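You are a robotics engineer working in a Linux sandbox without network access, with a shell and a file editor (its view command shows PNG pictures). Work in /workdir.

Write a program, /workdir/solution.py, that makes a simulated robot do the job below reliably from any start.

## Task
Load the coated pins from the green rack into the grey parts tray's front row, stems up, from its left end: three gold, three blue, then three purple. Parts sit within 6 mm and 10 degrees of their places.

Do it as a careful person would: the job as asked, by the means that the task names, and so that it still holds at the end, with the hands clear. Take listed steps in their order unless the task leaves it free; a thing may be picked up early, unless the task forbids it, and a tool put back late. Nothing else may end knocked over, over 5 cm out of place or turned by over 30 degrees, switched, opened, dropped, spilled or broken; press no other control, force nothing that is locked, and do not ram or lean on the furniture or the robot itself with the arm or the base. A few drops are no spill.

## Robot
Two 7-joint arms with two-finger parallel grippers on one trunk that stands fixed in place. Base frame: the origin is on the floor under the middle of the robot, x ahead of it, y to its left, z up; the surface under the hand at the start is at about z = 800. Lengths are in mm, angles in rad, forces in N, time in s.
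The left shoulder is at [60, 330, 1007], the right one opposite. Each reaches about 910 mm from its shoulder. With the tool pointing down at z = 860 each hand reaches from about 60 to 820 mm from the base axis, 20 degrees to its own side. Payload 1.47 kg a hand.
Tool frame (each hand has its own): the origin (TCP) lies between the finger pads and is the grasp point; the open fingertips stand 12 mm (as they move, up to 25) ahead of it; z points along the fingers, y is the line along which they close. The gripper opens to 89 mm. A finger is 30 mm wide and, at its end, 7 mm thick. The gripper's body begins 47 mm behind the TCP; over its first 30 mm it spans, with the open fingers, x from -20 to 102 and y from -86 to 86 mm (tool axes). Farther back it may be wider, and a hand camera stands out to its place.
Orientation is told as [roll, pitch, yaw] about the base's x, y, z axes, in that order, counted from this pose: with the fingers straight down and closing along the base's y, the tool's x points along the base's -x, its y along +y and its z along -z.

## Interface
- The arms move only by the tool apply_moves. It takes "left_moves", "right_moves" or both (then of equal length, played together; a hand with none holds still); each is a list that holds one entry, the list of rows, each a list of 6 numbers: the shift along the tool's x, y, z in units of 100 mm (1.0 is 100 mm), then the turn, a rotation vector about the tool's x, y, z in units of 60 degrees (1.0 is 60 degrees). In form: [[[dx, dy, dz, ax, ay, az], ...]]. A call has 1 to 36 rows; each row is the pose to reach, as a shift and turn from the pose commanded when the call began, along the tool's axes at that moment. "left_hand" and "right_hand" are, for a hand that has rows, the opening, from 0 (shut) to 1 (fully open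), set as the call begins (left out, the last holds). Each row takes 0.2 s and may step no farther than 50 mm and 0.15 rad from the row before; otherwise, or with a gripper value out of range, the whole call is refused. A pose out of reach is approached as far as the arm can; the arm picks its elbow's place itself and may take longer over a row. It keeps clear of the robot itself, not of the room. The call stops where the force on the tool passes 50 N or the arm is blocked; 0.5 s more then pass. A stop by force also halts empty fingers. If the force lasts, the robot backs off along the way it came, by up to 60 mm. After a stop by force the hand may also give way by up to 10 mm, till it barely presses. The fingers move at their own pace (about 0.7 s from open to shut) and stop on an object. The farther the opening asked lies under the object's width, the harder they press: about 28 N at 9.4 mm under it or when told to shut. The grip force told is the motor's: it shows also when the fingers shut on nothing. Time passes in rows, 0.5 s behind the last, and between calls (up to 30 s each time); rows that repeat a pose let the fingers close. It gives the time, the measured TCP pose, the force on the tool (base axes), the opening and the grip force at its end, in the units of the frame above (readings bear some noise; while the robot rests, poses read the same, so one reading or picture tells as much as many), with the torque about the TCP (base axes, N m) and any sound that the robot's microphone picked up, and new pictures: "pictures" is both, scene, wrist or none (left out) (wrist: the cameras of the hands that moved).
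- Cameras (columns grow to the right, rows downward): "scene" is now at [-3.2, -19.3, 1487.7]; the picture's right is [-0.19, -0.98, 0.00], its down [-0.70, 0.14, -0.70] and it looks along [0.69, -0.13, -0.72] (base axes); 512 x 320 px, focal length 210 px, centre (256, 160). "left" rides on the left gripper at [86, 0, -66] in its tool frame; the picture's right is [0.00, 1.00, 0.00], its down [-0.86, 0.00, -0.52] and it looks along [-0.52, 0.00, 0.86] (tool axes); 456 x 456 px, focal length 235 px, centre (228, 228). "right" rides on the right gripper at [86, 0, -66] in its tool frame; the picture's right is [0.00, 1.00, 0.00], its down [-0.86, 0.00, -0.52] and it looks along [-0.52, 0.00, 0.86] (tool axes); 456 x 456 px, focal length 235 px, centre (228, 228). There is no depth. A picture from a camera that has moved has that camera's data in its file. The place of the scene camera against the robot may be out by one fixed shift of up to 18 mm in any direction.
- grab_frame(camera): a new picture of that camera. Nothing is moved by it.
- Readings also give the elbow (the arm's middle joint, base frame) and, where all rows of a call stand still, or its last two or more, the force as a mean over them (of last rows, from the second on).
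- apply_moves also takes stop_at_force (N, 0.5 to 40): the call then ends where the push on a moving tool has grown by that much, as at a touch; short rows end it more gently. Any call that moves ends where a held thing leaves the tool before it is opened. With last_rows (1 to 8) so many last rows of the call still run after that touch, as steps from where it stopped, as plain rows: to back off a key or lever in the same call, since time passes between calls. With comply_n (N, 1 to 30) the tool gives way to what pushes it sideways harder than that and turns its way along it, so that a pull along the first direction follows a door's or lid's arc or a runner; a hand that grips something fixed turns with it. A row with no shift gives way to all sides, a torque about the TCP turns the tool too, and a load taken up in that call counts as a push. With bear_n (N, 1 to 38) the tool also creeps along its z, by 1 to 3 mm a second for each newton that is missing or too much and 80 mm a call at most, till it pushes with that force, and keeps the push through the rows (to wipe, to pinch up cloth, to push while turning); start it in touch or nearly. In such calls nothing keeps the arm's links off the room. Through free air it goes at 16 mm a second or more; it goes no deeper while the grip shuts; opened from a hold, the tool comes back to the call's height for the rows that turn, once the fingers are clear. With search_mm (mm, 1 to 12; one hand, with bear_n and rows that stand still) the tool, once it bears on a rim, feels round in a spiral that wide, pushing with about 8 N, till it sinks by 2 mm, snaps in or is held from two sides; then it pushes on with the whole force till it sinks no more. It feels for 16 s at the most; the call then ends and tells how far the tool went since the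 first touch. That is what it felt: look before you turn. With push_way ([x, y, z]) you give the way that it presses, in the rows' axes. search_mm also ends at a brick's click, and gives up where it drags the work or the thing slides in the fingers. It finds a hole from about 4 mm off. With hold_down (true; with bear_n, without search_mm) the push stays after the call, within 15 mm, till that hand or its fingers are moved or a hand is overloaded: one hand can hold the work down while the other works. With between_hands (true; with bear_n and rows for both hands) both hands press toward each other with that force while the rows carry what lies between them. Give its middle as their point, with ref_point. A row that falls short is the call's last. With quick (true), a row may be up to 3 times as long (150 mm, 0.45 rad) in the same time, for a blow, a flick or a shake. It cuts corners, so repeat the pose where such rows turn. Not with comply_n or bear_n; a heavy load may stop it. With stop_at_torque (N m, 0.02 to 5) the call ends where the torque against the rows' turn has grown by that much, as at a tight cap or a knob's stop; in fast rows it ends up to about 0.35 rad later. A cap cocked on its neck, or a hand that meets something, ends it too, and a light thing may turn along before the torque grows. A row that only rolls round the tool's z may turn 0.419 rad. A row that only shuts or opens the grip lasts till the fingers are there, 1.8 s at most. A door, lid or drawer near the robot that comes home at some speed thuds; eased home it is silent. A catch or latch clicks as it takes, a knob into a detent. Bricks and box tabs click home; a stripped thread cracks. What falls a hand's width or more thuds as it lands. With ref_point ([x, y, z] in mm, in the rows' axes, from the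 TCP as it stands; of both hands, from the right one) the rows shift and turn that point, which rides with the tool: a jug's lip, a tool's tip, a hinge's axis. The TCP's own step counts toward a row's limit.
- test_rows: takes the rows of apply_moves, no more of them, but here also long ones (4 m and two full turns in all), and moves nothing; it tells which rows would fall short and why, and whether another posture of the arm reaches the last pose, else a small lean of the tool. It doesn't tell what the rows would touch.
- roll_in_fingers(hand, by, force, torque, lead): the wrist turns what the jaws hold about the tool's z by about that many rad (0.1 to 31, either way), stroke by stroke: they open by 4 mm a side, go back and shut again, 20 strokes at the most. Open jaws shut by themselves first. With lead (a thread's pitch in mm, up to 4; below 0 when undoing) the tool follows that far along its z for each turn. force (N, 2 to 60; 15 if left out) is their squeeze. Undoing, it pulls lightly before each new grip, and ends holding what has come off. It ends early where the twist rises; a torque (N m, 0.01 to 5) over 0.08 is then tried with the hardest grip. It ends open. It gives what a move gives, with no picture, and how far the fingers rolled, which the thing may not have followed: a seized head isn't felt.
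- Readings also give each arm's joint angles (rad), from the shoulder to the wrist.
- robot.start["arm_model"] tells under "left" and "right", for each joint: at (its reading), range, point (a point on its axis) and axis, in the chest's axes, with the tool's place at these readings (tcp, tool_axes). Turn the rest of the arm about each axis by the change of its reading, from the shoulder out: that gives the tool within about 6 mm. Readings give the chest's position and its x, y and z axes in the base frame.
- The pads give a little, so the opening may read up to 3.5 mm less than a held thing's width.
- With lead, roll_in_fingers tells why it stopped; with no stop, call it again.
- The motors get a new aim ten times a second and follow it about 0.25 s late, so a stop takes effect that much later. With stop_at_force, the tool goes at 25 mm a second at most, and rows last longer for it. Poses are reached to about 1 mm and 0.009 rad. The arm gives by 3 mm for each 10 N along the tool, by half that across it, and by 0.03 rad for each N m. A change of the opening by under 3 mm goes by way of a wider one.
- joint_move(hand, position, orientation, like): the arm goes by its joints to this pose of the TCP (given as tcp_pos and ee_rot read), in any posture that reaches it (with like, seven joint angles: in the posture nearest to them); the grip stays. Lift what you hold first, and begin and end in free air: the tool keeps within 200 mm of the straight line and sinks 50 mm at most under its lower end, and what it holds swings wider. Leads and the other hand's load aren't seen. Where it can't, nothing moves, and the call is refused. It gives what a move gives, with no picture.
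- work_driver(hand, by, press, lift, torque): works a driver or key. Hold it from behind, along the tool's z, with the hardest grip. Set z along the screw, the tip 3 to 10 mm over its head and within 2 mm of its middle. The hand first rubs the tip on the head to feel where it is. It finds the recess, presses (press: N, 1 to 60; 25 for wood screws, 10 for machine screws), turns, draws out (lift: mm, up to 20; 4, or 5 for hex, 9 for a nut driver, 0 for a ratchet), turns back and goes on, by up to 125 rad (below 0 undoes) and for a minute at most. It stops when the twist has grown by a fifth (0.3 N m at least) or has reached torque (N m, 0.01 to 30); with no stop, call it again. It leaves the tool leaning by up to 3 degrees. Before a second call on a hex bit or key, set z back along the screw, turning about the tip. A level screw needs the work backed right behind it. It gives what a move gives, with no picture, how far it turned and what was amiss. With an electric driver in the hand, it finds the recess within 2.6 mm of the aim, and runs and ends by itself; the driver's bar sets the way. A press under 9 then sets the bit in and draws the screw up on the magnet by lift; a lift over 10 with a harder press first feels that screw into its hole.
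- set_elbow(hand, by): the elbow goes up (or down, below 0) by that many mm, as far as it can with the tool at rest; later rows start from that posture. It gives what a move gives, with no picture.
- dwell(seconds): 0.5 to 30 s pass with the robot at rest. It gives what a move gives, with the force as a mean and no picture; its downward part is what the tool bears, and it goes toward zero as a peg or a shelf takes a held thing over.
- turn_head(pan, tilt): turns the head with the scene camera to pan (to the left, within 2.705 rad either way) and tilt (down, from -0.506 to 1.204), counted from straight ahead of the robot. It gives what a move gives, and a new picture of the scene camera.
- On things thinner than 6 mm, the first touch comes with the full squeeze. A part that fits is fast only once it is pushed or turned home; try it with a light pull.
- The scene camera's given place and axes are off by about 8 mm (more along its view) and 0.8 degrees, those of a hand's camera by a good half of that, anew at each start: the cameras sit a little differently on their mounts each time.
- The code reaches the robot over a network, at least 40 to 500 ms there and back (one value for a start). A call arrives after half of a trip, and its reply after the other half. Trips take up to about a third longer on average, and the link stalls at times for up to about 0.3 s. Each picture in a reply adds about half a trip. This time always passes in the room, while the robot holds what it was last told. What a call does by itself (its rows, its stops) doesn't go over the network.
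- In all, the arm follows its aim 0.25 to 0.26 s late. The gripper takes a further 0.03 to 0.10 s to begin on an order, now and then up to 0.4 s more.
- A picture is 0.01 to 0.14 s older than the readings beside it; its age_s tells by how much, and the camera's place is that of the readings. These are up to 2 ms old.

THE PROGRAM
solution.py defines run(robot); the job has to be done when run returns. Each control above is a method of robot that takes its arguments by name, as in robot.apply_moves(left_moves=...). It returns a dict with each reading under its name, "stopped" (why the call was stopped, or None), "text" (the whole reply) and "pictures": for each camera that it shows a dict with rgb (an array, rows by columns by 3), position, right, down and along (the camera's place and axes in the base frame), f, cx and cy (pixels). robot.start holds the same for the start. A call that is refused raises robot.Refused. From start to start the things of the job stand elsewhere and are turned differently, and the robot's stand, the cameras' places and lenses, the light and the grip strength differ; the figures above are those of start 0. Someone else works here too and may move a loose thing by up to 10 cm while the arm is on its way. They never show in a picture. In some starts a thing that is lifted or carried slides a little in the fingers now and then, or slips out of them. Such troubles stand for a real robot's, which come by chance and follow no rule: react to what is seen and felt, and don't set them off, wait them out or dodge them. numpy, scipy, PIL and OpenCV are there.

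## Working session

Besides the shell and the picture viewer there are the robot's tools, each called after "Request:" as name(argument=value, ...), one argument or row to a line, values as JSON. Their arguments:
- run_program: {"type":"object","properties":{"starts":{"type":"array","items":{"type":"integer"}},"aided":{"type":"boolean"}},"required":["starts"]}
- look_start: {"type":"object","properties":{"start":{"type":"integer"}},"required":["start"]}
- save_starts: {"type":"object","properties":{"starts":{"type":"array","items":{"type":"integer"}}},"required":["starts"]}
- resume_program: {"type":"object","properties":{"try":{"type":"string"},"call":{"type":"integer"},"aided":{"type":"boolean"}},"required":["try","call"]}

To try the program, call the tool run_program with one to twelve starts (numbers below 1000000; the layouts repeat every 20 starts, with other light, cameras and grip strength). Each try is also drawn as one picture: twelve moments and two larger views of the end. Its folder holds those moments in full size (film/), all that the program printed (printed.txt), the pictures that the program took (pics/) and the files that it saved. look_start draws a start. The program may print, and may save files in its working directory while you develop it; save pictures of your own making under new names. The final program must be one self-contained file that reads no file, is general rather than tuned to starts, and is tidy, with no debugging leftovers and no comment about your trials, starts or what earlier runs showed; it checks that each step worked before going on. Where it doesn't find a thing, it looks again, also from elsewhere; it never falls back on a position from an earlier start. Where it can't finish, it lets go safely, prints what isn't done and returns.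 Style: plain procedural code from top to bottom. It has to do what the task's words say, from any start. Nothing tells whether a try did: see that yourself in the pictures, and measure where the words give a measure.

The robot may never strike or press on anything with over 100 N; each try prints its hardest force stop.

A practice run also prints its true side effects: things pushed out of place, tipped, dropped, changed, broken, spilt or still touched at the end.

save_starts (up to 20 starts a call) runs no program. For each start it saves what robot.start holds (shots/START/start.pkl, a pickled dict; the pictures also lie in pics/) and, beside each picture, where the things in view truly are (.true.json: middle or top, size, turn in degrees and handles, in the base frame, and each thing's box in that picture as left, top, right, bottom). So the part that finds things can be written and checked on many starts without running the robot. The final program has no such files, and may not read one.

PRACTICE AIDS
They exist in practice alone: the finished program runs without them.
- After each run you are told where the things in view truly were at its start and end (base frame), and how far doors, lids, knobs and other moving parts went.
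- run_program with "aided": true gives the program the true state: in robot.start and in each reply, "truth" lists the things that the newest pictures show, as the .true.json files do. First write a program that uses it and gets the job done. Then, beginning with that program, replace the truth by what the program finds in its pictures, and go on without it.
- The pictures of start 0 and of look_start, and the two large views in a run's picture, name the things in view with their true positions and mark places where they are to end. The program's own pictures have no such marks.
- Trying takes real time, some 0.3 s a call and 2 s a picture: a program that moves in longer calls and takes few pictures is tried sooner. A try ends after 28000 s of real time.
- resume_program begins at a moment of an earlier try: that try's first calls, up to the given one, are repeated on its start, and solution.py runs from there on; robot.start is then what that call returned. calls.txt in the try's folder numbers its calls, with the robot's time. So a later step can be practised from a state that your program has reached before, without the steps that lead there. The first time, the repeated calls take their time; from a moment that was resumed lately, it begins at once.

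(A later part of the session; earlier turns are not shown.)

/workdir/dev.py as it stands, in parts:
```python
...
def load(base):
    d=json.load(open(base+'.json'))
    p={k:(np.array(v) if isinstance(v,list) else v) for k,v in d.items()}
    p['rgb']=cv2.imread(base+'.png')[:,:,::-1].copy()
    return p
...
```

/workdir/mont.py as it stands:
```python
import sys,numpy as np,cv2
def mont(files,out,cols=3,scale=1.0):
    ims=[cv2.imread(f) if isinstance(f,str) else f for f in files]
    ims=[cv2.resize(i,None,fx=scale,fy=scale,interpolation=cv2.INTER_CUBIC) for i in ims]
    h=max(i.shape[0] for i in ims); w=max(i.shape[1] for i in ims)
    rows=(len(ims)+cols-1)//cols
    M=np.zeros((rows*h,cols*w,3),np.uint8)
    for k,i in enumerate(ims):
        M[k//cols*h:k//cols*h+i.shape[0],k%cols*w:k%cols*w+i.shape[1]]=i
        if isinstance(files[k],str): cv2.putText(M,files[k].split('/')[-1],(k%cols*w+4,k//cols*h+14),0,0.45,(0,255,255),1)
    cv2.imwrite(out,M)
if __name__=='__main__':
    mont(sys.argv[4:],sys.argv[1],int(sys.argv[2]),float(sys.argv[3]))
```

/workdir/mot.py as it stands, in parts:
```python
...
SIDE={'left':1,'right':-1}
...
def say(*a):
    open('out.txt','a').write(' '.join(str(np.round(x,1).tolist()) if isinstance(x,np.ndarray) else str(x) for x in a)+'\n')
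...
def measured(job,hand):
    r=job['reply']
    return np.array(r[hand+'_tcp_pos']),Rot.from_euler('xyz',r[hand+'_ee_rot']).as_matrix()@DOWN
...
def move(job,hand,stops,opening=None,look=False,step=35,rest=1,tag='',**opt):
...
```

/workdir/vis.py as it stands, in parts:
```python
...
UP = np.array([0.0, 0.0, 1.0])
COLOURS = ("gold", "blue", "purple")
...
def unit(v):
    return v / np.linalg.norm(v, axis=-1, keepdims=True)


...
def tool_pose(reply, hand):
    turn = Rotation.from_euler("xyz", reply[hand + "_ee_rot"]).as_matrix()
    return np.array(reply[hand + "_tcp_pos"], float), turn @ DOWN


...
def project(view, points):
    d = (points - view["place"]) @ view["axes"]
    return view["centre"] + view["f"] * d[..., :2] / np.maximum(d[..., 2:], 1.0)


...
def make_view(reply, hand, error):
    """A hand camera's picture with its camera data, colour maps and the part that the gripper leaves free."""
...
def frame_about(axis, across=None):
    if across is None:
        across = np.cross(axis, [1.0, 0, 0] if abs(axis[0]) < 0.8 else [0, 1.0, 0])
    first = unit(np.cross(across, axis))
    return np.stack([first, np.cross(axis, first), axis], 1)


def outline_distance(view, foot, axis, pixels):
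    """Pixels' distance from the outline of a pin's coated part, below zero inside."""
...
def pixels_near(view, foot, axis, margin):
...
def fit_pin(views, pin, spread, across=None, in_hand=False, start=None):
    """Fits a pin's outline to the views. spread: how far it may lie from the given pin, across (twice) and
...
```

```bash
cd /workdir; cat > t_held.py <<'E'
import pickle,glob,time,sys
from vis import *
from mont import mont
np.set_printoptions(precision=1,suppress=True,linewidth=200)
def hand_of(L): return 'left' if 'left' in L[2]['pictures'] else 'right'
def draw(rep,h,view,pins,S=4,box=None):
    im=cv2.resize(rep['pictures'][h]['rgb'][:,:,::-1],None,fx=S,fy=S,interpolation=cv2.INTER_CUBIC).copy()
    for pin in pins:
        px=pixels_near(view,pin['foot'],pin['axis'],3)
        if not len(px): continue
        lo=px.min(0)*S; hi=px.max(0)*S
        P=np.mgrid[lo[0]:hi[0],lo[1]:hi[1]].reshape(2,-1).T
        d=outline_distance(view,pin['foot'],pin['axis'],(P+0.5)/S-0.5)
        P=P[np.abs(d)<0.5/S]; im[P[:,1],P[:,0]]=(255,255,255)
        a=np.arange(40)*np.pi/20; ring=np.c_[np.cos(a),np.sin(a)]@frame_about(pin['axis'])[:,:2].T
        for q in (project(view,pin['foot']+6*ring)+0.5)*S: cv2.circle(im,(int(q[0]),int(q[1])),1,(0,0,255),-1)
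    return im if box is None else im[box[2]*S:box[3]*S,box[0]*S:box[1]*S]
def held(view,pin,across):
    tries=[fit_pin([view],pin,[1.5,0.6,12,4,0.7],across,True,start=[0,0,s,0,0]) for s in (0,-10,-20)]
    return max(tries,key=lambda p:p['match'])
if __name__=='__main__':
  ims=[]
  for d in sorted(glob.glob('runs/00[67]_*')):
    L=pickle.load(open(d+'/log.pkl','rb')); h=hand_of(L); cal,tray=pickle.load(open(d+'/cal2.pkl','rb'))
    k=-1; E=[]
    for r in L:
        if r.get('tag') not in('grip','carry') or h not in r['pictures']: continue
        p,R=tool_pose(r,h)
        T=[t for t in r['truth'] if t['name']=='coated pin']; t=min(T,key=lambda t:np.linalg.norm(t['centre']-p-16*R[:,2])); c=np.array(t['centre'])
        view=make_view(r,h,cal)
        if r['tag']=='grip':
            k+=1; f=c-32.5*UP; f[2]=808.5; f[:2]=f[:2]+tray[:2]-np.round((tray[:2]-[531.2,-141.6])/50)*50-[531.2,-141.6]
            pin=dict(colour=COLOURS[k//3],foot=f,axis=UP)
            g=fit_pin([view],pin,[2,2,0.5,0.7,0.7],R[:,1],True)
            loc=R.T@(g['foot']-p),R.T@g['axis']
            E.append(np.r_[g['shift'],g['match']*100])
            if k==4 and d[-1] in '24': ims.append(draw(r,h,view,[g],box=(188,268,230,370)))
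        else:
            g=held(view,dict(pin,foot=p+R@loc[0],axis=R@loc[1]),R[:,1])
            E[-1]=np.r_[E[-1],g['shift'],g['match']*100]
            if abs(g['shift'][2])>2 or t['tilt']>1 or g['match']<0.7:
                print('   ',k,r[h+'_opening'],g['shift'],round(g['match'],2),'err',g['foot']+32.5*g['axis']-c,'tilt',np.degrees(np.arccos(g['axis'][2])).round(1),t['tilt'])
                ims.append(draw(r,h,view,[g],box=(188,268,230,370)))
    E=np.array([e for e in E if len(e)==12])
    print(d,np.median(E,0),1.48*np.median(np.abs(E-np.median(E,0)),0))
  mont(ims[:12],'m.png',6,0.8)
E
python3 t_held.py
```

```text
    0 11.7 [ 2.5 -1.2 -3.6 -1.4 -0.4] 0.95 err [-0.9 -2.2 -2.6] tilt 0.9 0
    1 12.0 [ 3.1 -1.8 -3.7 -0.6  0.2] 0.95 err [-0.9 -2.9 -2.4] tilt 0.3 0
    2 11.9 [ 3.6 -1.3 -3.6 -1.  -0.3] 0.95 err [-0.9 -1.9 -3. ] tilt 0.1 1
    4 11.9 [ 2.4 -1.  -3.1  0.1 -0.6] 0.96 err [-0.9 -1.8 -2.2] tilt 0.6 0
    5 11.9 [ 2.3 -0.9 -2.8 -0.5 -0.1] 0.96 err [-0.8 -1.5 -1.5] tilt 0.6 0
    7 11.9 [-0.  -2.4 -2.4  2.6  1.1] 0.96 err [-1.4 -3.1 -3.9] tilt 0.7 0
    8 11.7 [ 0.8 -2.1 -3.1  2.3  1. ] 0.96 err [-0.9 -3.  -3.9] tilt 0.4 0
runs/006_start0 [-1.4 -0.2  0.1  0.  -0.1 91.4  2.3 -1.4 -3.1  0.1  0.2 95.7] [1.7 0.3 1.  1.5 0.9 2.8 1.7 0.6 0.8 1.7 0.8 0.7]
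    0 12.1 [ 7.2  1.2 -8.9 -1.8 -1.7] 0.79 err [-0.9  5.7 -8.7] tilt 0.9 0
    1 11.8 [  9.2   1.3 -11.2  -2.5  -1.8] 0.76 err [ -1.    7.  -10.3] tilt 0.5 0
    2 11.8 [  8.2   1.8 -12.8 -11.7   1.8] 0.68 err [ -0.8   6.8 -11.8] tilt 11.1 1
    3 12.2 [  9.4   0.8 -14.5   9.4  -1.5] 0.66 err [ -0.7  10.  -14.6] tilt 9.0 0
    4 11.9 [ 10.2   0.7 -14.6   7.9  -1.6] 0.6 err [ -0.2   9.8 -14.2] tilt 8.2 0
    5 11.8 [  9.    2.4 -15.1 -11.2   1.8] 0.6 err [ -1.2   8.6 -14.4] tilt 11.1 1
    6 12.3 [  8.3   0.2 -13.7   2.4  -0.9] 0.68 err [ -0.8   9.9 -15.2] tilt 2.6 1
    7 11.9 [  8.3   0.3 -17.   -7.    2.2] 0.67 err [ -0.8  11.1 -18.1] tilt 8.6 0
    8 11.7 [  7.2   1.1 -15.8  -7.5   3.4] 0.7 err [ -1.9  10.2 -17.2] tilt 9.9 0
runs/006_start3 [ -0.3   0.1  -0.1   0.1   0.9  80.6   8.3   1.1 -14.5  -2.5  -0.9  67.6] [2.1 0.3 1.3 1.3 0.7 6.  1.4 0.6 1.9 7.5 1.3 4.3]
    0 12.2 [  5.8   0.4 -10.9 -21.5  -0. ] 0.73 err [  0.4   3.2 -10. ] tilt 20.6 1
    1 11.7 [  4.4   0.2 -10.5 -19.   -0.3] 0.8 err [  0.1   3.1 -10.1] tilt 18.3 1
    2 11.9 [ 4.5  0.8 -6.9 -9.2  1.6] 0.8 err [-0.7  2.2 -6.7] tilt 9.7 1
    3 11.9 [  4.3   0.   -7.3 -11.    0.3] 0.77 err [ 0.2  2.8 -7.2] tilt 11.0 0
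    4 12.0 [  5.2   0.1 -10.6 -11.3   0.4] 0.73 err [ 0.2  3.7 -9.7] tilt 11.6 0
    5 11.9 [ 4.7 -0.1 -7.8 -9.4  2.2] 0.74 err [-0.5  2.5 -6.8] tilt 9.3 0
    6 12.1 [  4.8  -0.5 -15.2 -14.5   1.7] 0.7 err [ -0.7   5.9 -16.1] tilt 16.8 0
    7 12.1 [  5.2   0.  -16.6 -12.9   1.9] 0.7 err [ -1.    7.1 -17.7] tilt 15.4 0
    8 12.2 [  4.2   0.3 -12.9 -17.4   1. ] 0.77 err [ -0.4   5.  -14.1] tilt 19.0 0
runs/007_start1 [ -1.8   0.   -0.   -0.4   0.6  88.4   4.7   0.1 -10.6 -12.9   1.   74.1] [0.8 0.7 0.2 0.7 0.6 4.6 0.7 0.2 4.1 5.2 1.1 4.4]
    0 12.0 [ 2.   1.6 -4.1 -1.3 -0.3] 0.93 err [ 0.6 -0.1 -2.6] tilt 0.7 0
    1 12.2 [ 1.2  1.2 -4.   0.3  0.3] 0.94 err [ 0.  -0.9 -3.6] tilt 0.6 1
    2 12.2 [ 1.3  1.1 -4.8 -0.7  0.1] 0.94 err [ 0.6 -0.9 -4. ] tilt 0.5 1
    3 12.2 [ 1.8  1.6 -3.2 -1.6  0.4] 0.95 err [ 1.1 -0.5 -2.4] tilt 0.7 0
    4 12.1 [ 0.7  1.5 -4.8  0.5  0.4] 0.95 err [ 0.4 -0.2 -3.6] tilt 0.6 1
    5 0.0 [  2.8   0.  -61.   -8.2  -0. ] 0.0 err [  3.6 -45.7  22.6] tilt 6.1 0
    6 12.1 [ 0.6  1.3 -5.7  2.1  0.3] 0.95 err [ 0.2 -0.5 -5.5] tilt 0.6 0
    7 12.1 [ 1.4  1.1 -6.3  1.3  0.9] 0.95 err [ 0.3 -1.3 -6.6] tilt 0.5 1
    8 11.9 [ 0.3  1.4 -5.1  1.1  0.6] 0.95 err [ 0.6 -0.9 -4.3] tilt 1.6 3
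runs/007_start10 [-0.4 -0.3  0.1  0.1 -0.3 91.   1.3  1.3 -4.8  0.3  0.3 94.5] [0.7 0.2 0.4 1.7 0.7 3.3 0.9 0.3 1.2 1.5 0.3 1.1]
    0 11.9 [  7.7   0.6 -20.7  -1.1  -0.9] 0.72 err [  0.8   6.1 -10. ] tilt 0.3 1
    1 12.1 [ 8.4  0.4 -7.5 -5.9 -1. ] 0.82 err [ 0.9  4.1 -5.8] tilt 3.5 1
    3 12.0 [ 10.9   0.5 -12.1   3.   -1.1] 0.66 err [  0.1   8.5 -10.7] tilt 4.7 1
    4 11.5 [  9.2   0.1 -11.4   5.   -1.5] 0.64 err [ -0.1   8.7 -11.6] tilt 5.3 0
    5 12.0 [ 6.6  1.2 -8.1 -2.6  0.5] 0.63 err [-0.6  5.8 -8.5] tilt 3.2 1
    6 12.0 [ 7.3  1.1 -9.8 -1.  -1.4] 0.78 err [  0.1   7.8 -11.8] tilt 1.4 0
    7 11.9 [  7.4   1.1 -14.2  -6.9   0.8] 0.75 err [ -0.    9.3 -15.2] tilt 8.3 1
    8 11.8 [  6.2   0.7 -11.9  -8.3   3.2] 0.76 err [ -0.2   7.5 -13.4] tilt 9.9 0
runs/007_start11 [ -0.5   0.   -0.4  -0.1   0.7  84.9   7.4   0.7 -11.4  -2.6  -0.9  74.5] [2.  0.3 1.3 1.4 0.4 8.3 1.5 0.4 4.1 4.9 0.8 5.5]
    0 11.8 [ 0.3 -0.3 -2.7 -1.4 -0.7] 0.93 err [-1.2 -1.1 -2.3] tilt 0.8 0
    1 11.8 [ 0.3 -0.4 -5.5 -0.6 -0.3] 0.95 err [-0.5 -0.6 -4.8] tilt 0.3 1
    2 12.1 [ 0.3 -0.5 -5.5 -0.8 -0.2] 0.94 err [-0.3 -1.1 -4.5] tilt 0.5 0
    3 11.9 [ 0.4 -0.5 -5.3 -0.9 -0.2] 0.95 err [-0.7 -0.5 -5.1] tilt 0.4 0
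    4 12.2 [ 0.1 -0.1 -5.8 -0.5 -0.3] 0.95 err [-1.1 -0.5 -4.9] tilt 1.4 1
    5 11.9 [ 0.1 -0.3 -5.4 -0.2 -0.3] 0.94 err [-0.6 -0.8 -4.5] tilt 1.1 0
    6 12.3 [-1.6 -0.4 -3.6  1.4  0.4] 0.95 err [-0.2 -1.3 -5. ] tilt 0.5 0
    7 11.9 [-1.  -0.5 -4.   0.6  0.2] 0.95 err [-0.3 -1.  -3.4] tilt 0.3 0
    8 11.9 [-0.5 -0.2 -5.5  1.7  0.1] 0.94 err [-0.4 -0.3 -5.7] tilt 1.2 1
runs/007_start2 [-0.7  0.3  0.1  1.1 -0.3 87.4  0.1 -0.4 -5.4 -0.5 -0.2 94.6] [0.4 0.4 0.1 0.3 0.6 4.3 0.3 0.2 0.2 0.5 0.2 0.3]
    3 11.7 [ 0.2  0.3 -3.   1.3  0.2] 0.97 err [-0.3 -2.  -3. ] tilt 1.1 0
    4 12.0 [ 2.2  0.2 -3.7 -0.2 -0.3] 0.96 err [-0.4 -1.9 -3. ] tilt 1.4 0
    5 12.0 [ 0.6 -0.3 -2.8  0.  -0. ] 0.96 err [-0.7 -1.3 -1.9] tilt 0.9 0
    7 12.2 [-1.4 -0.5 -2.1  2.2  0.4] 0.96 err [-0.3 -1.4 -2.6] tilt 1.3 0
runs/007_start4 [-0.3  0.3  0.2  0.3 -0.9 92.6  0.2  0.1 -1.9  1.  -0.  96.3] [1.  0.3 0.6 1.7 0.3 3.2 1.6 0.3 1.  1.5 0.4 0.8]
    0 12.1 [  6.5   0.4 -10.3   1.   -0.6] 0.76 err [-0.7  6.6 -9.3] tilt 1.7 1
    1 12.2 [ 7.2  0.3 -9.8  3.5 -0.7] 0.81 err [-0.9  5.4 -8.1] tilt 4.3 0
    2 11.7 [  4.3   0.1  -8.9 -10.5  -2.2] 0.74 err [-0.8  5.1 -8.4] tilt 10.7 0
    3 12.1 [  8.4   0.6 -14.1   2.8  -1.2] 0.73 err [ -1.    8.4 -13.5] tilt 2.7 0
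    4 12.1 [  6.7   0.8 -14.4 -18.7   0.8] 0.64 err [ -1.5   6.1 -12.5] tilt 17.9 0
    5 11.9 [  8.1   1.  -14.5  -0.4   1.6] 0.6 err [ -1.4   8.8 -13.6] tilt 1.3 0
    6 12.0 [  5.9   1.9 -13.6 -17.7   0.7] 0.67 err [ -1.    7.2 -14.4] tilt 17.5 0
    7 12.1 [  5.4   1.9 -14.4 -18.5   1.2] 0.7 err [ -0.6   7.1 -14.1] tilt 18.8 0
    8 12.2 [  5.    1.4 -14.8 -18.    1.3] 0.74 err [ -0.4   6.6 -15.1] tilt 18.5 0
runs/007_start5 [  0.4   0.1  -0.   -0.1   0.1  92.9   6.5   0.8 -14.1 -10.5   0.7  72.7] [ 0.5  0.6  0.8  0.4  1.   1.8  1.6  0.7  0.8 12.3  1.3  4.8]
    0 12.0 [ 0.8  1.1 -3.9 -0.3  0.7] 0.94 err [-0.1 -0.  -2.8] tilt 0.4 1
    1 11.7 [ 1.1  0.8 -6.6  2.6  1.2] 0.93 err [-0.1 -0.3 -5.5] tilt 2.0 0
    2 12.2 [ 1.   1.2 -4.1 -0.3  0.8] 0.94 err [ 0.2 -0.1 -2.8] tilt 0.3 1
    3 12.0 [ 1.   0.9 -2.3 -1.5  1. ] 0.95 err [-0.7  0.6 -1.6] tilt 0.8 1
    6 12.0 [ 0.7  0.4 -3.  -0.4  0.9] 0.94 err [-0.  -0.1 -2.7] tilt 0.5 1
    7 12.0 [ 0.1  0.6 -4.6  2.3  0.6] 0.95 err [-0.7 -0.7 -4.2] tilt 0.8 0
    8 11.9 [ 2.4  0.8 -3.6 -1.7  1.2] 0.94 err [-0.1  0.4 -3. ] tilt 0.8 1
runs/007_start6 [-1.4 -0.4  0.2  0.6 -0.7 89.6  0.8  0.9 -3.6 -0.3  0.8 94. ] [0.5 0.5 0.5 1.1 0.6 4.  0.2 0.4 1.5 1.7 0.3 0.9]
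    0 12.1 [ 4.7  1.  -4.9 -2.1 -2.1] 0.86 err [-0.8  3.3 -4.6] tilt 2.3 0
    1 11.9 [ 4.5  0.7 -5.5 -0.6 -1.8] 0.85 err [-0.9  3.9 -6.1] tilt 2.1 1
    2 11.9 [ 4.3  1.  -6.8 -8.2 -2.8] 0.82 err [-0.2  3.1 -5.4] tilt 8.5 1
    3 11.9 [ 5.9  0.9 -8.6 -1.  -1.4] 0.83 err [-0.3  6.3 -8.3] tilt 2.2 0
    4 11.9 [ 6.6  0.9 -9.1 -1.1 -1.9] 0.8 err [-0.7  5.3 -7.9] tilt 1.9 0
    5 11.9 [ 5.4  1.1 -8.6 -7.6  0.1] 0.8 err [-1.1  4.8 -8.3] tilt 7.6 1
    6 11.9 [ 6.2  1.7 -9.4 -1.2 -2.7] 0.77 err [ -0.7   6.6 -10.8] tilt 2.1 0
    7 12.2 [  3.8   1.6 -11.4 -16.    0.5] 0.81 err [ -1.4   6.5 -13.4] tilt 17.5 1
    8 12.0 [  3.8   1.2  -9.2 -18.9  -1.3] 0.77 err [ -0.7   4.7 -10.9] tilt 18.5 0
runs/007_start7 [-0.4 -0.8 -0.4 -0.3  0.7 90.6  4.7  1.  -8.6 -2.1 -1.8 80.9] [1.4 0.8 1.1 0.6 0.5 5.1 1.3 0.2 1.2 2.3 0.8 3.3]
    3 4.8 [  0.8   2.7 -32.7  16.7   0.6] 0.75 err [ 1.4 -2.7 -9.9] tilt 16.8 14
    8 11.9 [  0.8   1.8 -14.2   0.3  -0.2] 0.94 err [ 1.  -0.5 -1.5] tilt 0.8 0
runs/007_start8 [-0.1 -0.4  0.4  0.3 -0.3 91.6  1.   2.2 -0.8 -0.4 -0.4 94.3] [0.7 0.4 0.8 0.5 0.5 0.8 0.4 0.1 0.5 1.1 0.4 1.2]
    0 12.1 [  5.9   0.9 -12.6 -21.2   0.6] 0.68 err [ -1.5   5.7 -12.7] tilt 19.4 0
    1 11.7 [  3.3  -0.2 -21.3 -13.9   0.3] 0.77 err [-0.6  3.  -7.9] tilt 12.8 2
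    2 12.0 [  5.7   0.4 -10.5 -19.8   0.1] 0.71 err [ -1.    4.9 -10.3] tilt 19.1 1
    3 12.2 [ 7.8  0.  -9.1  2.2 -0.7] 0.77 err [-0.9  5.8 -8.5] tilt 3.6 1
    4 11.9 [ 7.6  0.2 -9.9  4.4 -0.8] 0.71 err [-1.1  6.4 -9.6] tilt 5.0 0
    5 11.7 [  5.8   0.9 -11.2 -21.    1.2] 0.65 err [ -0.8   4.2 -10.4] tilt 19.4 0
    6 12.1 [  5.4   0.7 -18.8 -22.    0.3] 0.62 err [ -1.    8.7 -19.9] tilt 23.9 0
    7 12.0 [  2.8  -0.9 -24.7  -3.   -2.6] 0.68 err [ 0.4  5.6 -9.9] tilt 5.8 1
    8 11.7 [  4.9   0.6 -16.1 -18.2   0.7] 0.7 err [ -1.2   7.7 -17.3] tilt 19.9 0
runs/007_start9 [ -0.5   0.3  -0.7   0.3  -0.6  64.5   5.7   0.4 -12.6 -18.2   0.3  69.6] [ 1.2  0.1  0.9  0.8  0.4 19.2  1.2  0.5  5.1  5.6  0.7  2.8]
```

View /workdir/m.png

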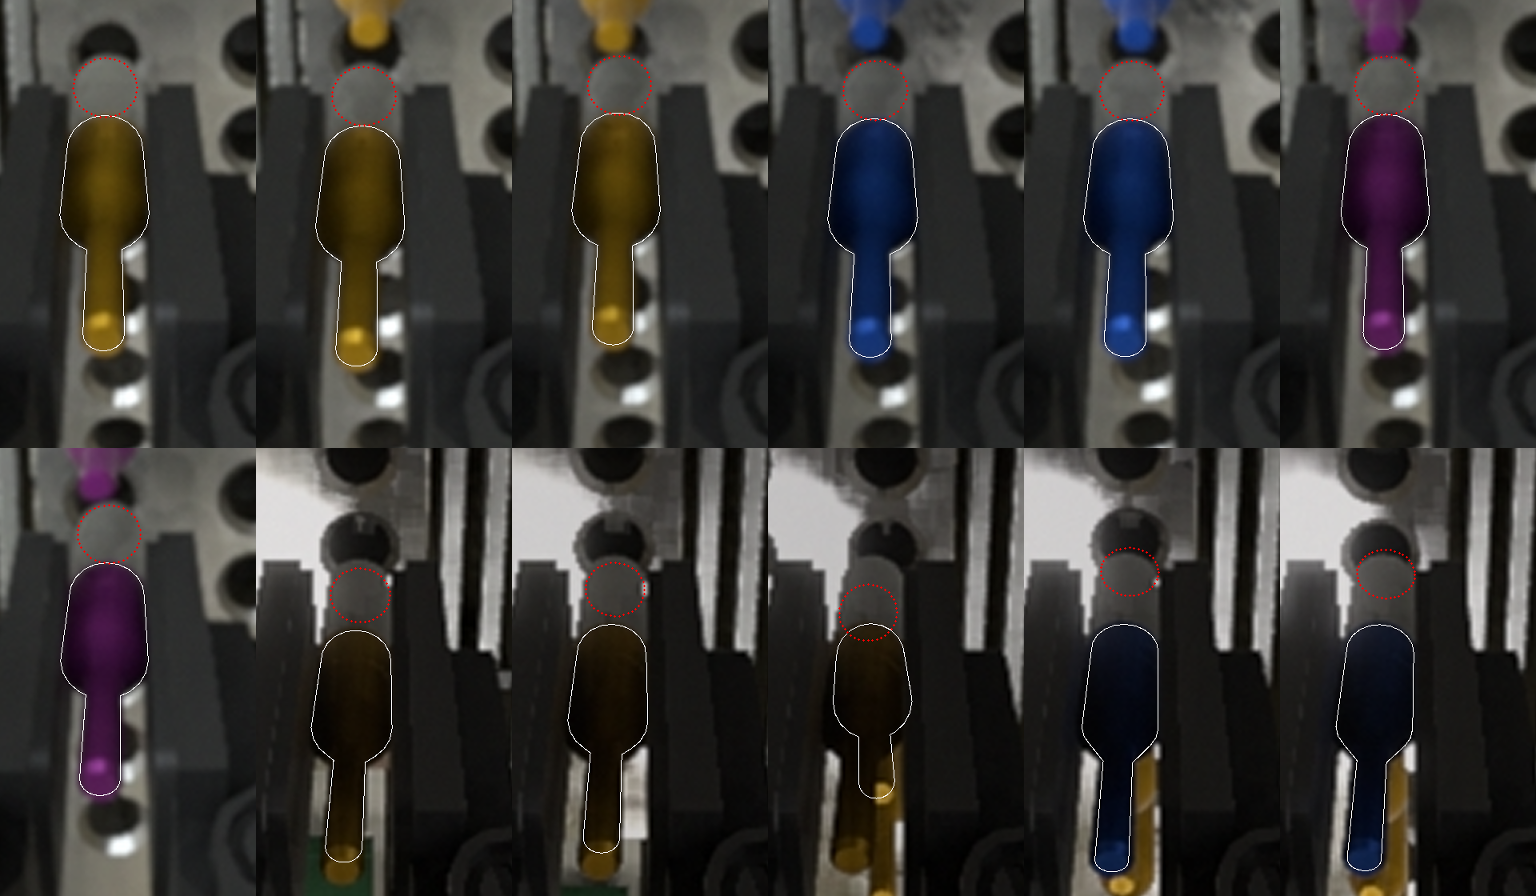

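```bash
cd /workdir; cat > t_held2.py <<'E'
import pickle,glob,time,sys
from vis import *
from t_held import *
for d in sorted(glob.glob('runs/00[67]_*')):
    L=pickle.load(open(d+'/log.pkl','rb')); h=hand_of(L); cal,tray=pickle.load(open(d+'/cal2.pkl','rb'))
    k=-1; E=[]; fr=tray[:2]-np.round((tray[:2]-[531.2,-141.6])/50)*50-[531.2,-141.6]
    for r in L:
        if r.get('tag') not in('grip','carry') or h not in r['pictures']: continue
        p,R=tool_pose(r,h)
        T=[t for t in r['truth'] if t['name']=='coated pin']; t=min(T,key=lambda t:np.linalg.norm(t['centre']-p-16*R[:,2])); c=np.array(t['centre'])+np.r_[fr,0]
        view=make_view(r,h,cal)
        if r['tag']=='grip':
            k+=1; f=c-32.5*UP; f[2]=808.
            pin=dict(colour=COLOURS[k//3],foot=f,axis=UP)
            loc=R.T@(f-p)*[1,0,1],unit(R.T@UP*[1,0,1])
        elif r[h+'_opening']>2:
            pin=dict(pin,foot=p+R@loc[0],axis=R@loc[1])
            sp=[0.08,0.5,12,0.15,0.1] if r[h+'_opening']>10 else [0.1,0.5,12,5,0.1]
            g=max([fit_pin([view],pin,sp,R[:,1],True,start=[0,0,s,0,0]) for s in (0,-10,-20)],key=lambda p:p['match'])
            E.append(np.r_[g['shift'],g['match']*100,g['foot']+32.5*g['axis']-c])
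            if abs(g['shift'][2])>4 or abs(E[-1][-1])>3: print('   ',k,r[h+'_opening'],E[-1],t['tilt'])
    E=np.array(E)
    print(d[9:],h[0],np.median(E,0),E[:,-3:].std(0),E[:,5].min().round())
E
python3 t_held2.py
```

```text
start0 r [ 0.  -0.8 -0.9  0.   0.  93.   0.7 -0.6 -0.9] [0.2 0.4 0.2] 92.0
start3 l [ 0.1  0.9 -0.7 -0.  -0.  61.1  0.   0.5 -0.7] [0.6 0.5 0.9] 52.0
    3 11.9 [ 0.   0.2 -2.7 -0.   0.  70.4  0.4  0.8 -3.1] 0
start1 l [ 0.   0.7 -2.1 -0.   0.  61.1 -0.6  0.2 -2.1] [0.8 0.3 1.3] 53.0
start10 r [ 0.   0.4 -0.7 -0.   0.  92.1  0.4 -0.5 -0.6] [0.3 0.3 0.7] 91.0
    0 11.9 [  0.1   0.1 -10.3  -0.   -0.   65.3   0.5  -0.3  -0.2] 1
start11 l [ 0.1  0.4  0.7 -0.1  0.  67.7 -0.3 -0.5  0.4] [0.6 0.3 1. ] 57.0
    0 11.8 [-0.  -0.7 -5.9  0.  -0.  93.3  0.4 -2.4 -6. ] 0
    1 11.8 [-0.  -0.6 -6.3  0.1 -0.  94.7  1.  -1.7 -6.2] 1
    2 12.1 [-0.  -0.6 -6.5  0.  -0.  94.9  1.2 -2.2 -6.2] 0
    3 11.9 [-0.  -0.6 -6.5  0.1 -0.  95.5  0.9 -1.8 -7. ] 0
    4 12.2 [-0.  -0.7 -7.4  0.1 -0.  94.3  0.4 -1.9 -7.2] 1
    5 11.9 [-0.  -0.6 -6.2  0.1 -0.  94.1  0.9 -2.  -5.9] 0
    6 12.3 [-0.  -0.  -6.3  0.   0.  95.7  1.4 -2.6 -7.7] 0
    7 11.9 [-0.  -0.5 -6.8  0.   0.  95.8  1.3 -2.4 -6.2] 0
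    8 11.9 [-0.  -0.5 -6.   0.1 -0.  94.4  1.  -1.1 -6. ] 1
start2 r [-0.  -0.6 -6.3  0.1 -0.  94.7  1.  -2.  -6.2] [0.4 0.4 0.6] 93.0
start4 r [-0.  -0.4 -1.2  0.  -0.1 95.2  0.6 -1.8 -1.3] [0.4 0.2 0.4] 94.0
start5 l [ 0.1  0.2  0.3 -0.  -0.  56.7 -0.4  0.   0.6] [0.4 0.3 0.7] 51.0
    3 12.0 [-0.  -0.1 -3.5 -0.  -0.  95.7 -0.4 -0.7 -3.7] 1
    5 11.7 [-0.  -0.3 -3.8  0.   0.  96.2 -0.2 -0.3 -3. ] 1
    6 12.0 [-0.  -0.4 -6.2  0.  -0.  95.9  0.2 -2.  -6.1] 1
    8 11.9 [-0.   0.2 -4.7  0.   0.  93.   0.4 -0.9 -4.4] 1
start6 r [-0.  -0.  -3.2  0.   0.  94.   0.3 -0.7 -2.6] [0.3 0.5 1.3] 91.0
start7 l [ 0.1 -0.   0.2 -0.  -0.2 74.3  0.1 -0.1 -0.2] [0.4 0.3 0.5] 68.0
    3 4.8 [  0.    1.9 -32.5  17.9   0.1  74.1   1.1  -3.6 -11.2] 14
    8 11.9 [  0.    1.  -11.2  -0.1  -0.1  89.6  -0.1   0.8   1.6] 0
start8 r [ 0.   0.9  1.6 -0.1 -0.1 91.3  0.3  0.5  1.6] [0.4 1.4 4.1] 74.0
    1 11.7 [  0.   -0.  -15.4  -0.    0.   64.7  -0.8   0.   -1.8] 2
    7 12.0 [ -0.   -1.5 -11.4   0.1  -0.2  56.6   1.4  -0.3   4.9] 1
start9 l [ 0.1 -0.4 -0.1 -0.  -0.1 61.   0.4 -0.3  0.3] [0.6 0.3 1.8] 42.0
```

```bash
cd /workdir; cp solution.py aided_v1.py; cat cal.py mot.py > solution.py; cat >> solution.py <<'E'

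def run(robot):
    job=dict(robot=robot,reply=robot.start)
    job['aim']={h:measured(job,h) for h in SIDE}
    out=[]
    move(job,'right',[([400,-220,1040],(-90,90))],opening=89)
    for a in [(0,0),(90,0),(180,0)]:
        move(job,'left',[([400,0,900],a)],opening=20)
        r=robot.grab_frame(camera='right'); out.append((job['reply'],r))
    move(job,'left',[([400,0,1000],(180,0))],opening=20)
    r=robot.grab_frame(camera='right'); out.append((job['reply'],r))
    move(job,'right',[([300,-330,1120],(0,0))],opening=89)
    for rows in ([[0,0,0.5,0,0,0]],[[0,0,0.5,0,0,0],[6,0,0.5,0,0,0],[0,0,0.5,0,0,0]],[[0,0,0,0,0,2.9],[0,0,0,0,0,-2.9]],[[0,0,0,0,1.5,0],[0,0,0,0,2.5,0]]):
        r=robot.test_rows(left_moves=[rows]); say({k:v for k,v in r.items() if k!='pictures'})
    say(robot.start['arm_model']['left'])
    for lean in (60,75,85):
        move(job,'left',[([500,-100,900],(180,lean))]); say(job['reply']['left_joint angles'].tolist() if hasattr(job['reply']['left_joint angles'],'tolist') else job['reply']['left_joint angles'])
        r=robot.grab_frame(camera='scene'); out.append((job['reply'],r))
    pickle.dump(out,open('log.pkl','wb'))
E
```

```text
(no output)
```

Request:
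run_program(
  starts=[1],
  aided=true,
)

```text
start 1: the program ran to its end; ended at 29 s after 20 calls; force stops 0; side effects: none; picture: runs/008_start1/film.png
truly, at the start (base frame, mm): coated pin middle [612.0, 171.0, 840.0], turned -90.0 degrees; coated pin middle [544.0, 171.0, 840.0], turned -90.0 degrees; coated pin middle [680.0, 171.0, 840.0], turned -90.0 degrees; coated pin middle [578.0, 171.0, 840.0], turned -90.0 degrees; coated pin middle [646.0, 171.0, 840.0], turned -90.0 degrees; coated pin middle [544.0, 137.0, 840.0], turned -90.0 degrees; coated pin middle [578.0, 137.0, 840.0], turned -90.0 degrees; coated pin middle [646.0, 137.0, 840.0], turned -90.0 degrees; coated pin middle [612.0, 137.0, 840.0], turned -90.0 degrees; parts tray middle [660.0, -106.0, 820.0], turned -89.0 degrees; pin rack middle [615.0, 270.0, 812.0], turned -90.0 degrees; steel pin middle [724.0, -110.0, 855.0], turned -171.0 degrees; steel pin middle [723.0, -90.0, 855.0], turned 152.0 degrees; steel pin middle [724.0, -131.0, 855.0], turned -134.0 degrees; steel pin middle [723.0, -70.0, 855.0], turned 115.0 degrees; steel pin middle [723.0, -49.0, 855.0], turned 78.0 degrees
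truly, at the end (base frame, mm): coated pin middle [612.0, 171.0, 840.0], turned -90.0 degrees; coated pin middle [544.0, 171.0, 840.0], turned -90.0 degrees; coated pin middle [680.0, 171.0, 840.0], turned -90.0 degrees; coated pin middle [578.0, 171.0, 840.0], turned -90.0 degrees; coated pin middle [646.0, 171.0, 840.0], turned -90.0 degrees; coated pin middle [544.0, 137.0, 840.0], turned -90.0 degrees; coated pin middle [578.0, 137.0, 840.0], turned -90.0 degrees; coated pin middle [646.0, 137.0, 840.0], turned -90.0 degrees; coated pin middle [612.0, 137.0, 840.0], turned -90.0 degrees; parts tray middle [660.0, -106.0, 820.0], turned -89.0 degrees; steel pin middle [723.0, -90.0, 855.0], turned 152.0 degrees; steel pin middle [724.0, -110.0, 855.0], turned -171.0 degrees; steel pin middle [723.0, -70.0, 855.0], turned 115.0 degrees; steel pin middle [724.0, -131.0, 855.0], turned -134.0 degrees; steel pin middle [723.0, -49.0, 855.0], turned 78.0 degrees; steel pin middle [755.0, -89.0, 855.0], turned 142.0 degrees
```

```bash
cd /workdir; cat runs/008_start1/out.txt | cut -c1-900; cat > t_shape.py <<'E'
import pickle
from vis import *
from mont import mont
O=pickle.load(open('runs/008_start1/log.pkl','rb')); ims=[]
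for n,(rep,r) in enumerate(O[:4]):
    rr=dict(rep); rr['pictures']=r['pictures']; v=make_view(rr,'right',np.zeros(6)); p,R=tool_pose(rep,'left')
    e=R[:,1] if n==1 else R[:,0]; s=1.6
    A,Z=np.meshgrid(np.arange(-130,130,1/s),np.arange(-300,40,1/s))
    uv=project(v,p+A[...,None]*e+Z[...,None]*R[:,2]).astype(np.float32)
    im=cv2.remap(r['pictures']['right']['rgb'][:,:,::-1].copy(),uv[...,0],uv[...,1],cv2.INTER_CUBIC)
    for a in range(-100,101,50): cv2.line(im,(int((a+130)*s),0),(int((a+130)*s),2000),(0,0,255),1)
    for z in range(-300,40,50): cv2.line(im,(0,int((z+300)*s)),(2000,int((z+300)*s)),(0,0,255),1)
    ims.append(im)
ims=ims[:3]+[cv2.resize(O[6][1]['pictures']['scene']['rgb'][60:260,160:320,::-1],(416,520),interpolation=cv2.INTER_CUBIC)]
mont(ims,'m.png',4,1.0)
E
python3 t_shape.py
```

```text
1  r [400.0, -220.0, 1040.0] err [-9.9, 53.1, 23.2] [-643.2, -230.4, 648.0] F [-0.5, 0.6, -0.6] op 88.9 0.1 el [98.1, -342.9, 1300.1] stopped in row 12 (right hand): the arm was blocked; the commanded pose is now the measured one  
2  l [400.0, 0.0, 900.0] err [-1.4, 1.3, -0.9] [4.0, 2.0, 2.0] F [0.3, 0.3, 0.0] op 19.6 0.1 el [99.0, 254.3, 1291.3]   
3  l [400.0, 0.0, 900.0] err [0.2, -0.3, 0.1] [0.0, 0.0, 0.2] F [-0.1, 0.6, -0.2] op 19.6 0.1 el [83.3, 243.2, 1290.0]   
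4  l [400.0, 0.0, 900.0] err [0.8, -0.2, 1.0] [-3.0, -5.0, -1.6] F [-0.2, -0.7, 0.5] op 19.6 0.0 el [49.8, 201.7, 1274.7]   
5  l [400.0, 0.0, 1000.0] err [-0.8, 0.7, -0.9] [0.0, 1.0, -1.6] F [0.8, -0.4, -0.7] op 19.6 0.0 el [47.1, 238.6, 1288.1]   
6  r [300.0, -330.0, 1120.0] err [0.1, 0.2, 0.2] [-9.0, -7.0, 11.0] F [1.2, 0.8, 0.1] op 88.9 0.1 el [-78.1, -463.5, 1232.1]   
{'stopped': None, 'text': 'every row is in reach', 'every row is in reach': '', 'truth': [{'name': 'coated pin', 'centre': [612.0, 171.0, 840.0], 'size': [12.0, 12.0, 65.0], 'yaw': -90.0, 'tilt': 0, 'foot_top_z': [808.0, 873.0]}, {'name': 'coated pin', 'centre': [544.0, 171.0, 840.0], 'size': [12.0, 12.0, 65.0], 'yaw': -90.0, 'tilt': 0, 'foot_top_z': [808.0, 873.0]}, {'name': 'coated pin', 'centre': [680.0, 171.0, 840.0], 'size': [12.0, 12.0, 65.0], 'yaw': -90.0, 'tilt': 0, 'foot_top_z': [808.0, 873.0]}, {'name': 'coated pin', 'centre': [578.0, 171.0, 840.0], 'size': [12.0, 12.0, 65.0], 'yaw': -90.0, 'tilt': 0, 'foot_top_z': [808.0, 873.0]}, {'name': 'coated pin', 'centre': [646.0, 171.0, 840.0], 'size': [12.0, 12.0, 65.0], 'yaw': -90.0, 'tilt': 0, 'foot_top_z': [808.0, 873.0]}, {'name': 'coated pin', 'centre': [544.0, 137.0, 840.0], 'size': [12.0, 12.0, 65.0], 'yaw': -90.0, 'tilt': 0, '
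{'stopped': None, 'text': 'left hand would fall short: row 2, 3 (row 2: the arm is stretched; short by 326.0 mm and 0.0 rad; another posture of the arm reaches the last pose)', 'left hand would fall short': 'row 2, 3 (row 2: the arm is stretched; short by 326.0 mm and 0.0 rad; another posture of the arm reaches the last pose)', 'truth': [{'name': 'coated pin', 'centre': [612.0, 171.0, 840.0], 'size': [12.0, 12.0, 65.0], 'yaw': -90.0, 'tilt': 0, 'foot_top_z': [808.0, 873.0]}, {'name': 'coated pin', 'centre': [544.0, 171.0, 840.0], 'size': [12.0, 12.0, 65.0], 'yaw': -90.0, 'tilt': 0, 'foot_top_z': [808.0, 873.0]}, {'name': 'coated pin', 'centre': [680.0, 171.0, 840.0], 'size': [12.0, 12.0, 65.0], 'yaw': -90.0, 'tilt': 0, 'foot_top_z': [808.0, 873.0]}, {'name': 'coated pin', 'centre': [578.0, 171.0, 840.0], 'size': [12.0, 12.0, 65.0], 'yaw': -90.0, 'tilt': 0, 'foot_top_z': [808.0, 873.0]}, 
{'stopped': None, 'text': 'every row is in reach', 'every row is in reach': '', 'truth': [{'name': 'coated pin', 'centre': [612.0, 171.0, 840.0], 'size': [12.0, 12.0, 65.0], 'yaw': -90.0, 'tilt': 0, 'foot_top_z': [808.0, 873.0]}, {'name': 'coated pin', 'centre': [544.0, 171.0, 840.0], 'size': [12.0, 12.0, 65.0], 'yaw': -90.0, 'tilt': 0, 'foot_top_z': [808.0, 873.0]}, {'name': 'coated pin', 'centre': [680.0, 171.0, 840.0], 'size': [12.0, 12.0, 65.0], 'yaw': -90.0, 'tilt': 0, 'foot_top_z': [808.0, 873.0]}, {'name': 'coated pin', 'centre': [578.0, 171.0, 840.0], 'size': [12.0, 12.0, 65.0], 'yaw': -90.0, 'tilt': 0, 'foot_top_z': [808.0, 873.0]}, {'name': 'coated pin', 'centre': [646.0, 171.0, 840.0], 'size': [12.0, 12.0, 65.0], 'yaw': -90.0, 'tilt': 0, 'foot_top_z': [808.0, 873.0]}, {'name': 'coated pin', 'centre': [544.0, 137.0, 840.0], 'size': [12.0, 12.0, 65.0], 'yaw': -90.0, 'tilt': 0, '
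{'stopped': None, 'text': "left hand would fall short: row 1, 2 (row 1: the arm would meet the robot's body; short by 0.0 mm and 0.227 rad; another posture of the arm reaches the last pose)", 'left hand would fall short': "row 1, 2 (row 1: the arm would meet the robot's body; short by 0.0 mm and 0.227 rad; another posture of the arm reaches the last pose)", 'truth': [{'name': 'coated pin', 'centre': [612.0, 171.0, 840.0], 'size': [12.0, 12.0, 65.0], 'yaw': -90.0, 'tilt': 0, 'foot_top_z': [808.0, 873.0]}, {'name': 'coated pin', 'centre': [544.0, 171.0, 840.0], 'size': [12.0, 12.0, 65.0], 'yaw': -90.0, 'tilt': 0, 'foot_top_z': [808.0, 873.0]}, {'name': 'coated pin', 'centre': [680.0, 171.0, 840.0], 'size': [12.0, 12.0, 65.0], 'yaw': -90.0, 'tilt': 0, 'foot_top_z': [808.0, 873.0]}, {'name': 'coated pin', 'centre': [578.0, 171.0, 840.0], 'size': [12.0, 12.0, 65.0], 'yaw': -90.0, 'tilt': 0, '
{'at': [1.33954, -0.68207, -0.67946, 1.9052, -0.41713, 1.78058, -2.45411], 'range': [[-3.05433, 3.05433], [-2.02458, 2.05949], [-3.05433, 3.05433], [-0.05236, 3.15905], [-3.05433, 3.05433], [-1.65806, 3.10669], [-3.05433, 3.05433]], 'point': [[60.0, 330.0, 0.0], [60.0, 330.0, 0.0], [17.7, 509.8, 227.4], [57.1, 486.5, 253.2], [324.5, 307.6, 393.9], [324.5, 307.6, 393.9], [383.2, 259.4, 296.9]], 'axis': [[0.0, 0.0, -1.0], [0.9734, 0.2291, 0.0], [0.1445, -0.6136, -0.7763], [0.6454, 0.6531, -0.3962], [-0.7559, 0.6206, -0.2084], [0.6345, 0.7729, 0.0002], [-0.0003, 0.0, 1.0]], 'slides': [False, False, False, False, False, False, False], 'tcp': [383.3, 259.3, 147.1], 'tool_axes': [[-1.0, -0.0001, -0.0003], [-0.0001, 1.0, 0.0], [0.0003, 0.0, -1.0]]}
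7  l [500.0, -100.0, 900.0] err [0.2, -1.3, -0.2] [-2.5, 4.2, 4.3] F [0.2, -0.3, 0.0] op 19.6 0.0 el [-40.8, 74.8, 1116.7]   
[2.129, 1.143, -1.293, 2.128, 0.433, 0.134, 0.949]
8  l [500.0, -100.0, 900.0] err [0.5, -0.8, 0.5] [0.8, -0.0, -0.7] F [-0.4, -0.2, -0.8] op 19.6 0.1 el [-73.2, 64.4, 1019.3]   
[2.208, 1.492, -1.34, 2.154, 0.506, 0.061, 1.14]
9  l [500.0, -100.0, 900.0] err [0.5, -0.3, 0.1] [-1.4, 0.5, -3.3] F [-0.5, 0.5, 0.0] op 19.6 0.0 el [-73.1, 64.3, 1020.3]   
[2.208, 1.499, -1.44, 2.133, -0.667, 0.096, 2.257]
```

View /workdir/m.png

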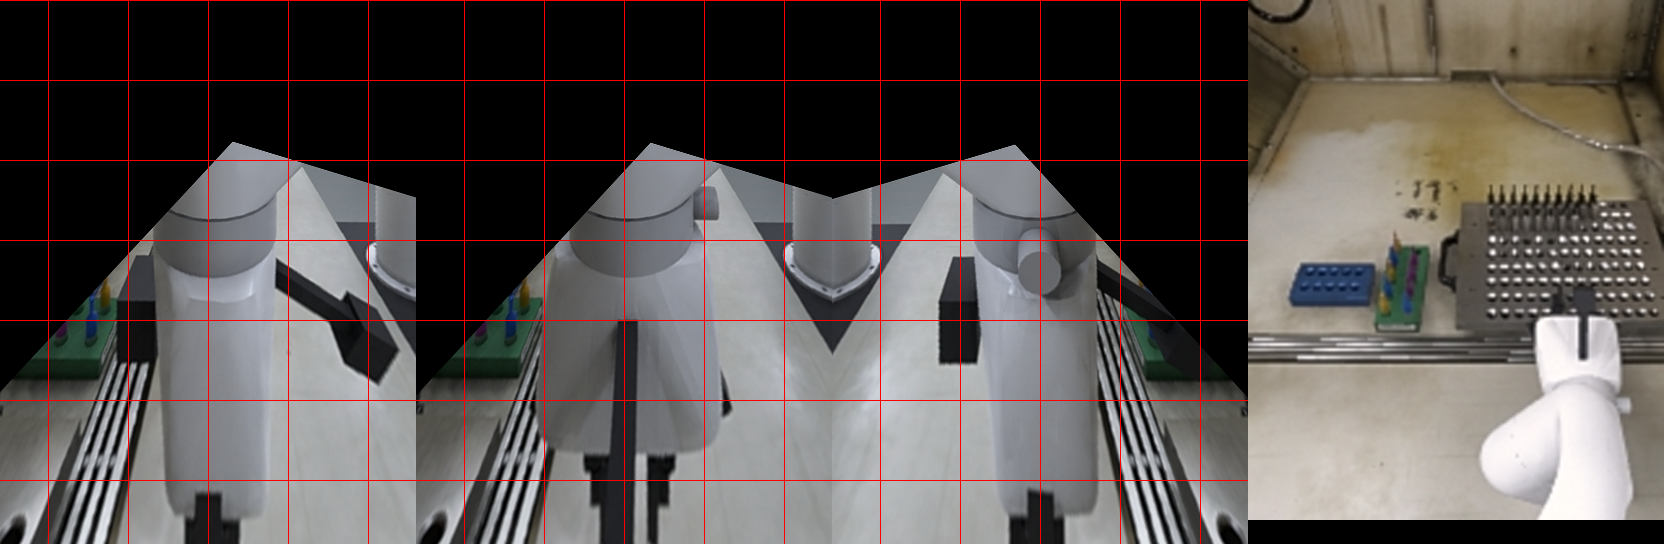

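```bash
cd /workdir; ls runs/008_start1/film; python3 - <<'E'
import pickle
O=pickle.load(open('runs/008_start1/log.pkl','rb'))
print([l for l in O[0][0]['text'].split('\n') if l.startswith('right')])
import glob
from mont import mont
f=sorted(glob.glob('runs/008_start1/film/*.png'))
mont(f[1:5],'m.png',2,1.0)
E
```

```text
00_0s.png
01_6s.png
02_6s.png
03_14s.png
04_19s.png
05_19s.png
06_23s.png
07_23s.png
08_25s.png
09_28s.png
10_28s.png
11_29s.png
['right_tcp_pos: [390.1, -167.0, 1063.1]', 'right_ee_rot: [0.007, 0.899, -0.887]', 'right_wrist_force: [0.3, 1.0, -0.6]', 'right_moment: [-0.03, -0.03, 0.01]', 'right_opening: 88.9', 'right_gripper_force: 0.0', 'right_joint angles: [0.646, -0.061, -0.627, 1.977, 0.66, 1.794, -2.269]', 'right_elbow: [98.1, -342.9, 1300.1]']
```

View /workdir/m.png

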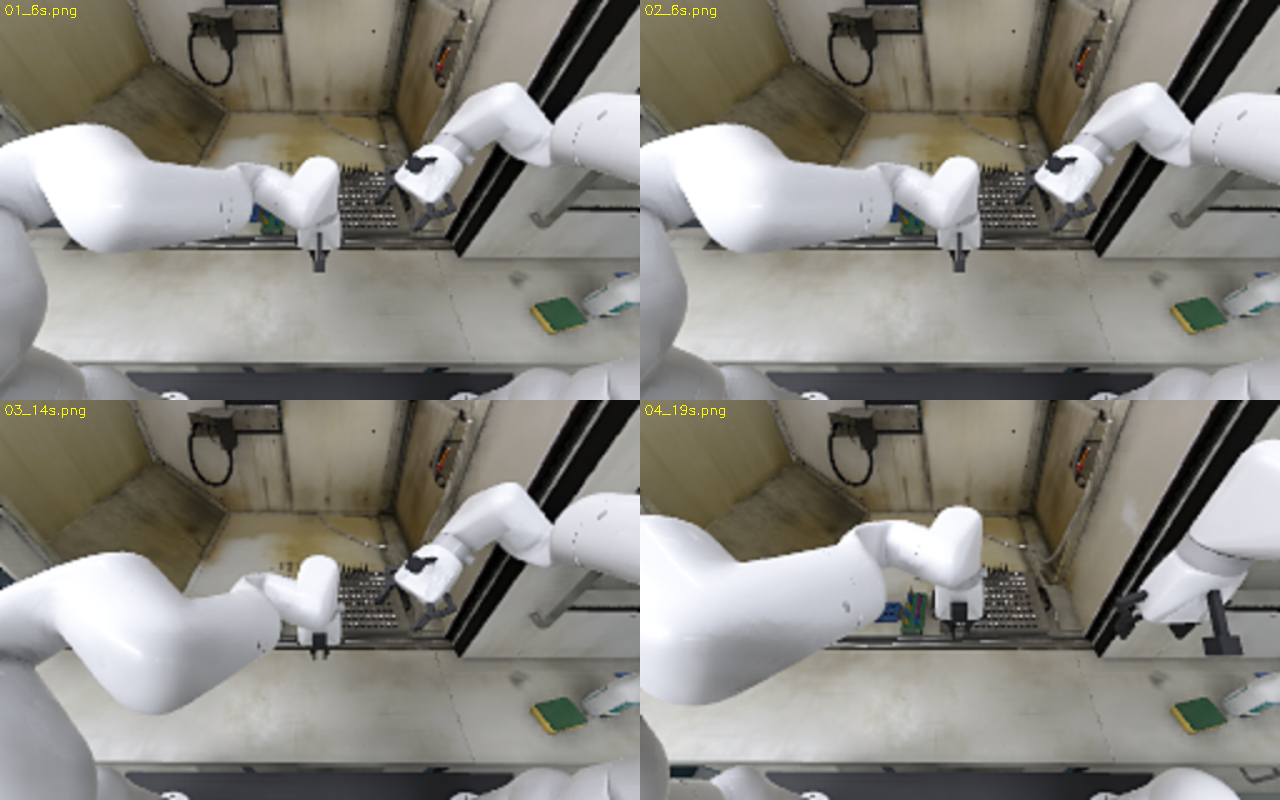

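```bash
cd /workdir; cat kin.py | head -30; python3 - <<'E'
import pickle,numpy as np,cv2
from mont import mont
ims=[]
for s in range(4):
    S=pickle.load(open(f'shots/{s}/start.pkl','rb')); p=S['pictures']['scene']
    def pr(P):
        d=np.array(P,float)-p['position']; z=d@p['along']; return np.array([p['cx']+p['f']*(d@p['right'])/z,p['cy']+p['f']*(d@p['down'])/z])
    im=cv2.resize(p['rgb'][:,:,::-1],None,fx=1.5,fy=1.5,interpolation=cv2.INTER_CUBIC).copy()
    dx,dy=[(0,0),(0,150),(50,50),(50,150)][s]
    for x,y in [(450,-480),(450,-580),(450,700)]:
        for z in range(800,1400,100):
            q=pr([x+dx,y+dy,z])*1.5; cv2.circle(im,(int(q[0]),int(q[1])),3,(0,0,255) if y==-480 else (0,255,0),-1)
    ims.append(im)
mont(ims,'m.png',2,1.0)
E
```

```text
import numpy as np
from scipy.spatial.transform import Rotation as Rot
from scipy.optimize import least_squares
def fk(m,q,all_=False):
    R=np.eye(3); t=np.zeros(3); pts=[]
    for i in range(7):
        p=np.array(m['point'][i]); a=np.array(m['axis'][i]); a=a/np.linalg.norm(a)
        pts.append(R@p+t)
        Ri=Rot.from_rotvec(a*(q[i]-m['at'][i])).as_matrix()
        t=t+R@(p-Ri@p); R=R@Ri
    out=R@np.array(m['tcp'])+t+[0,0,1007], R@np.array(m['tool_axes']).T
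    return out+(np.array(pts)+[0,0,1007],) if all_ else out
```

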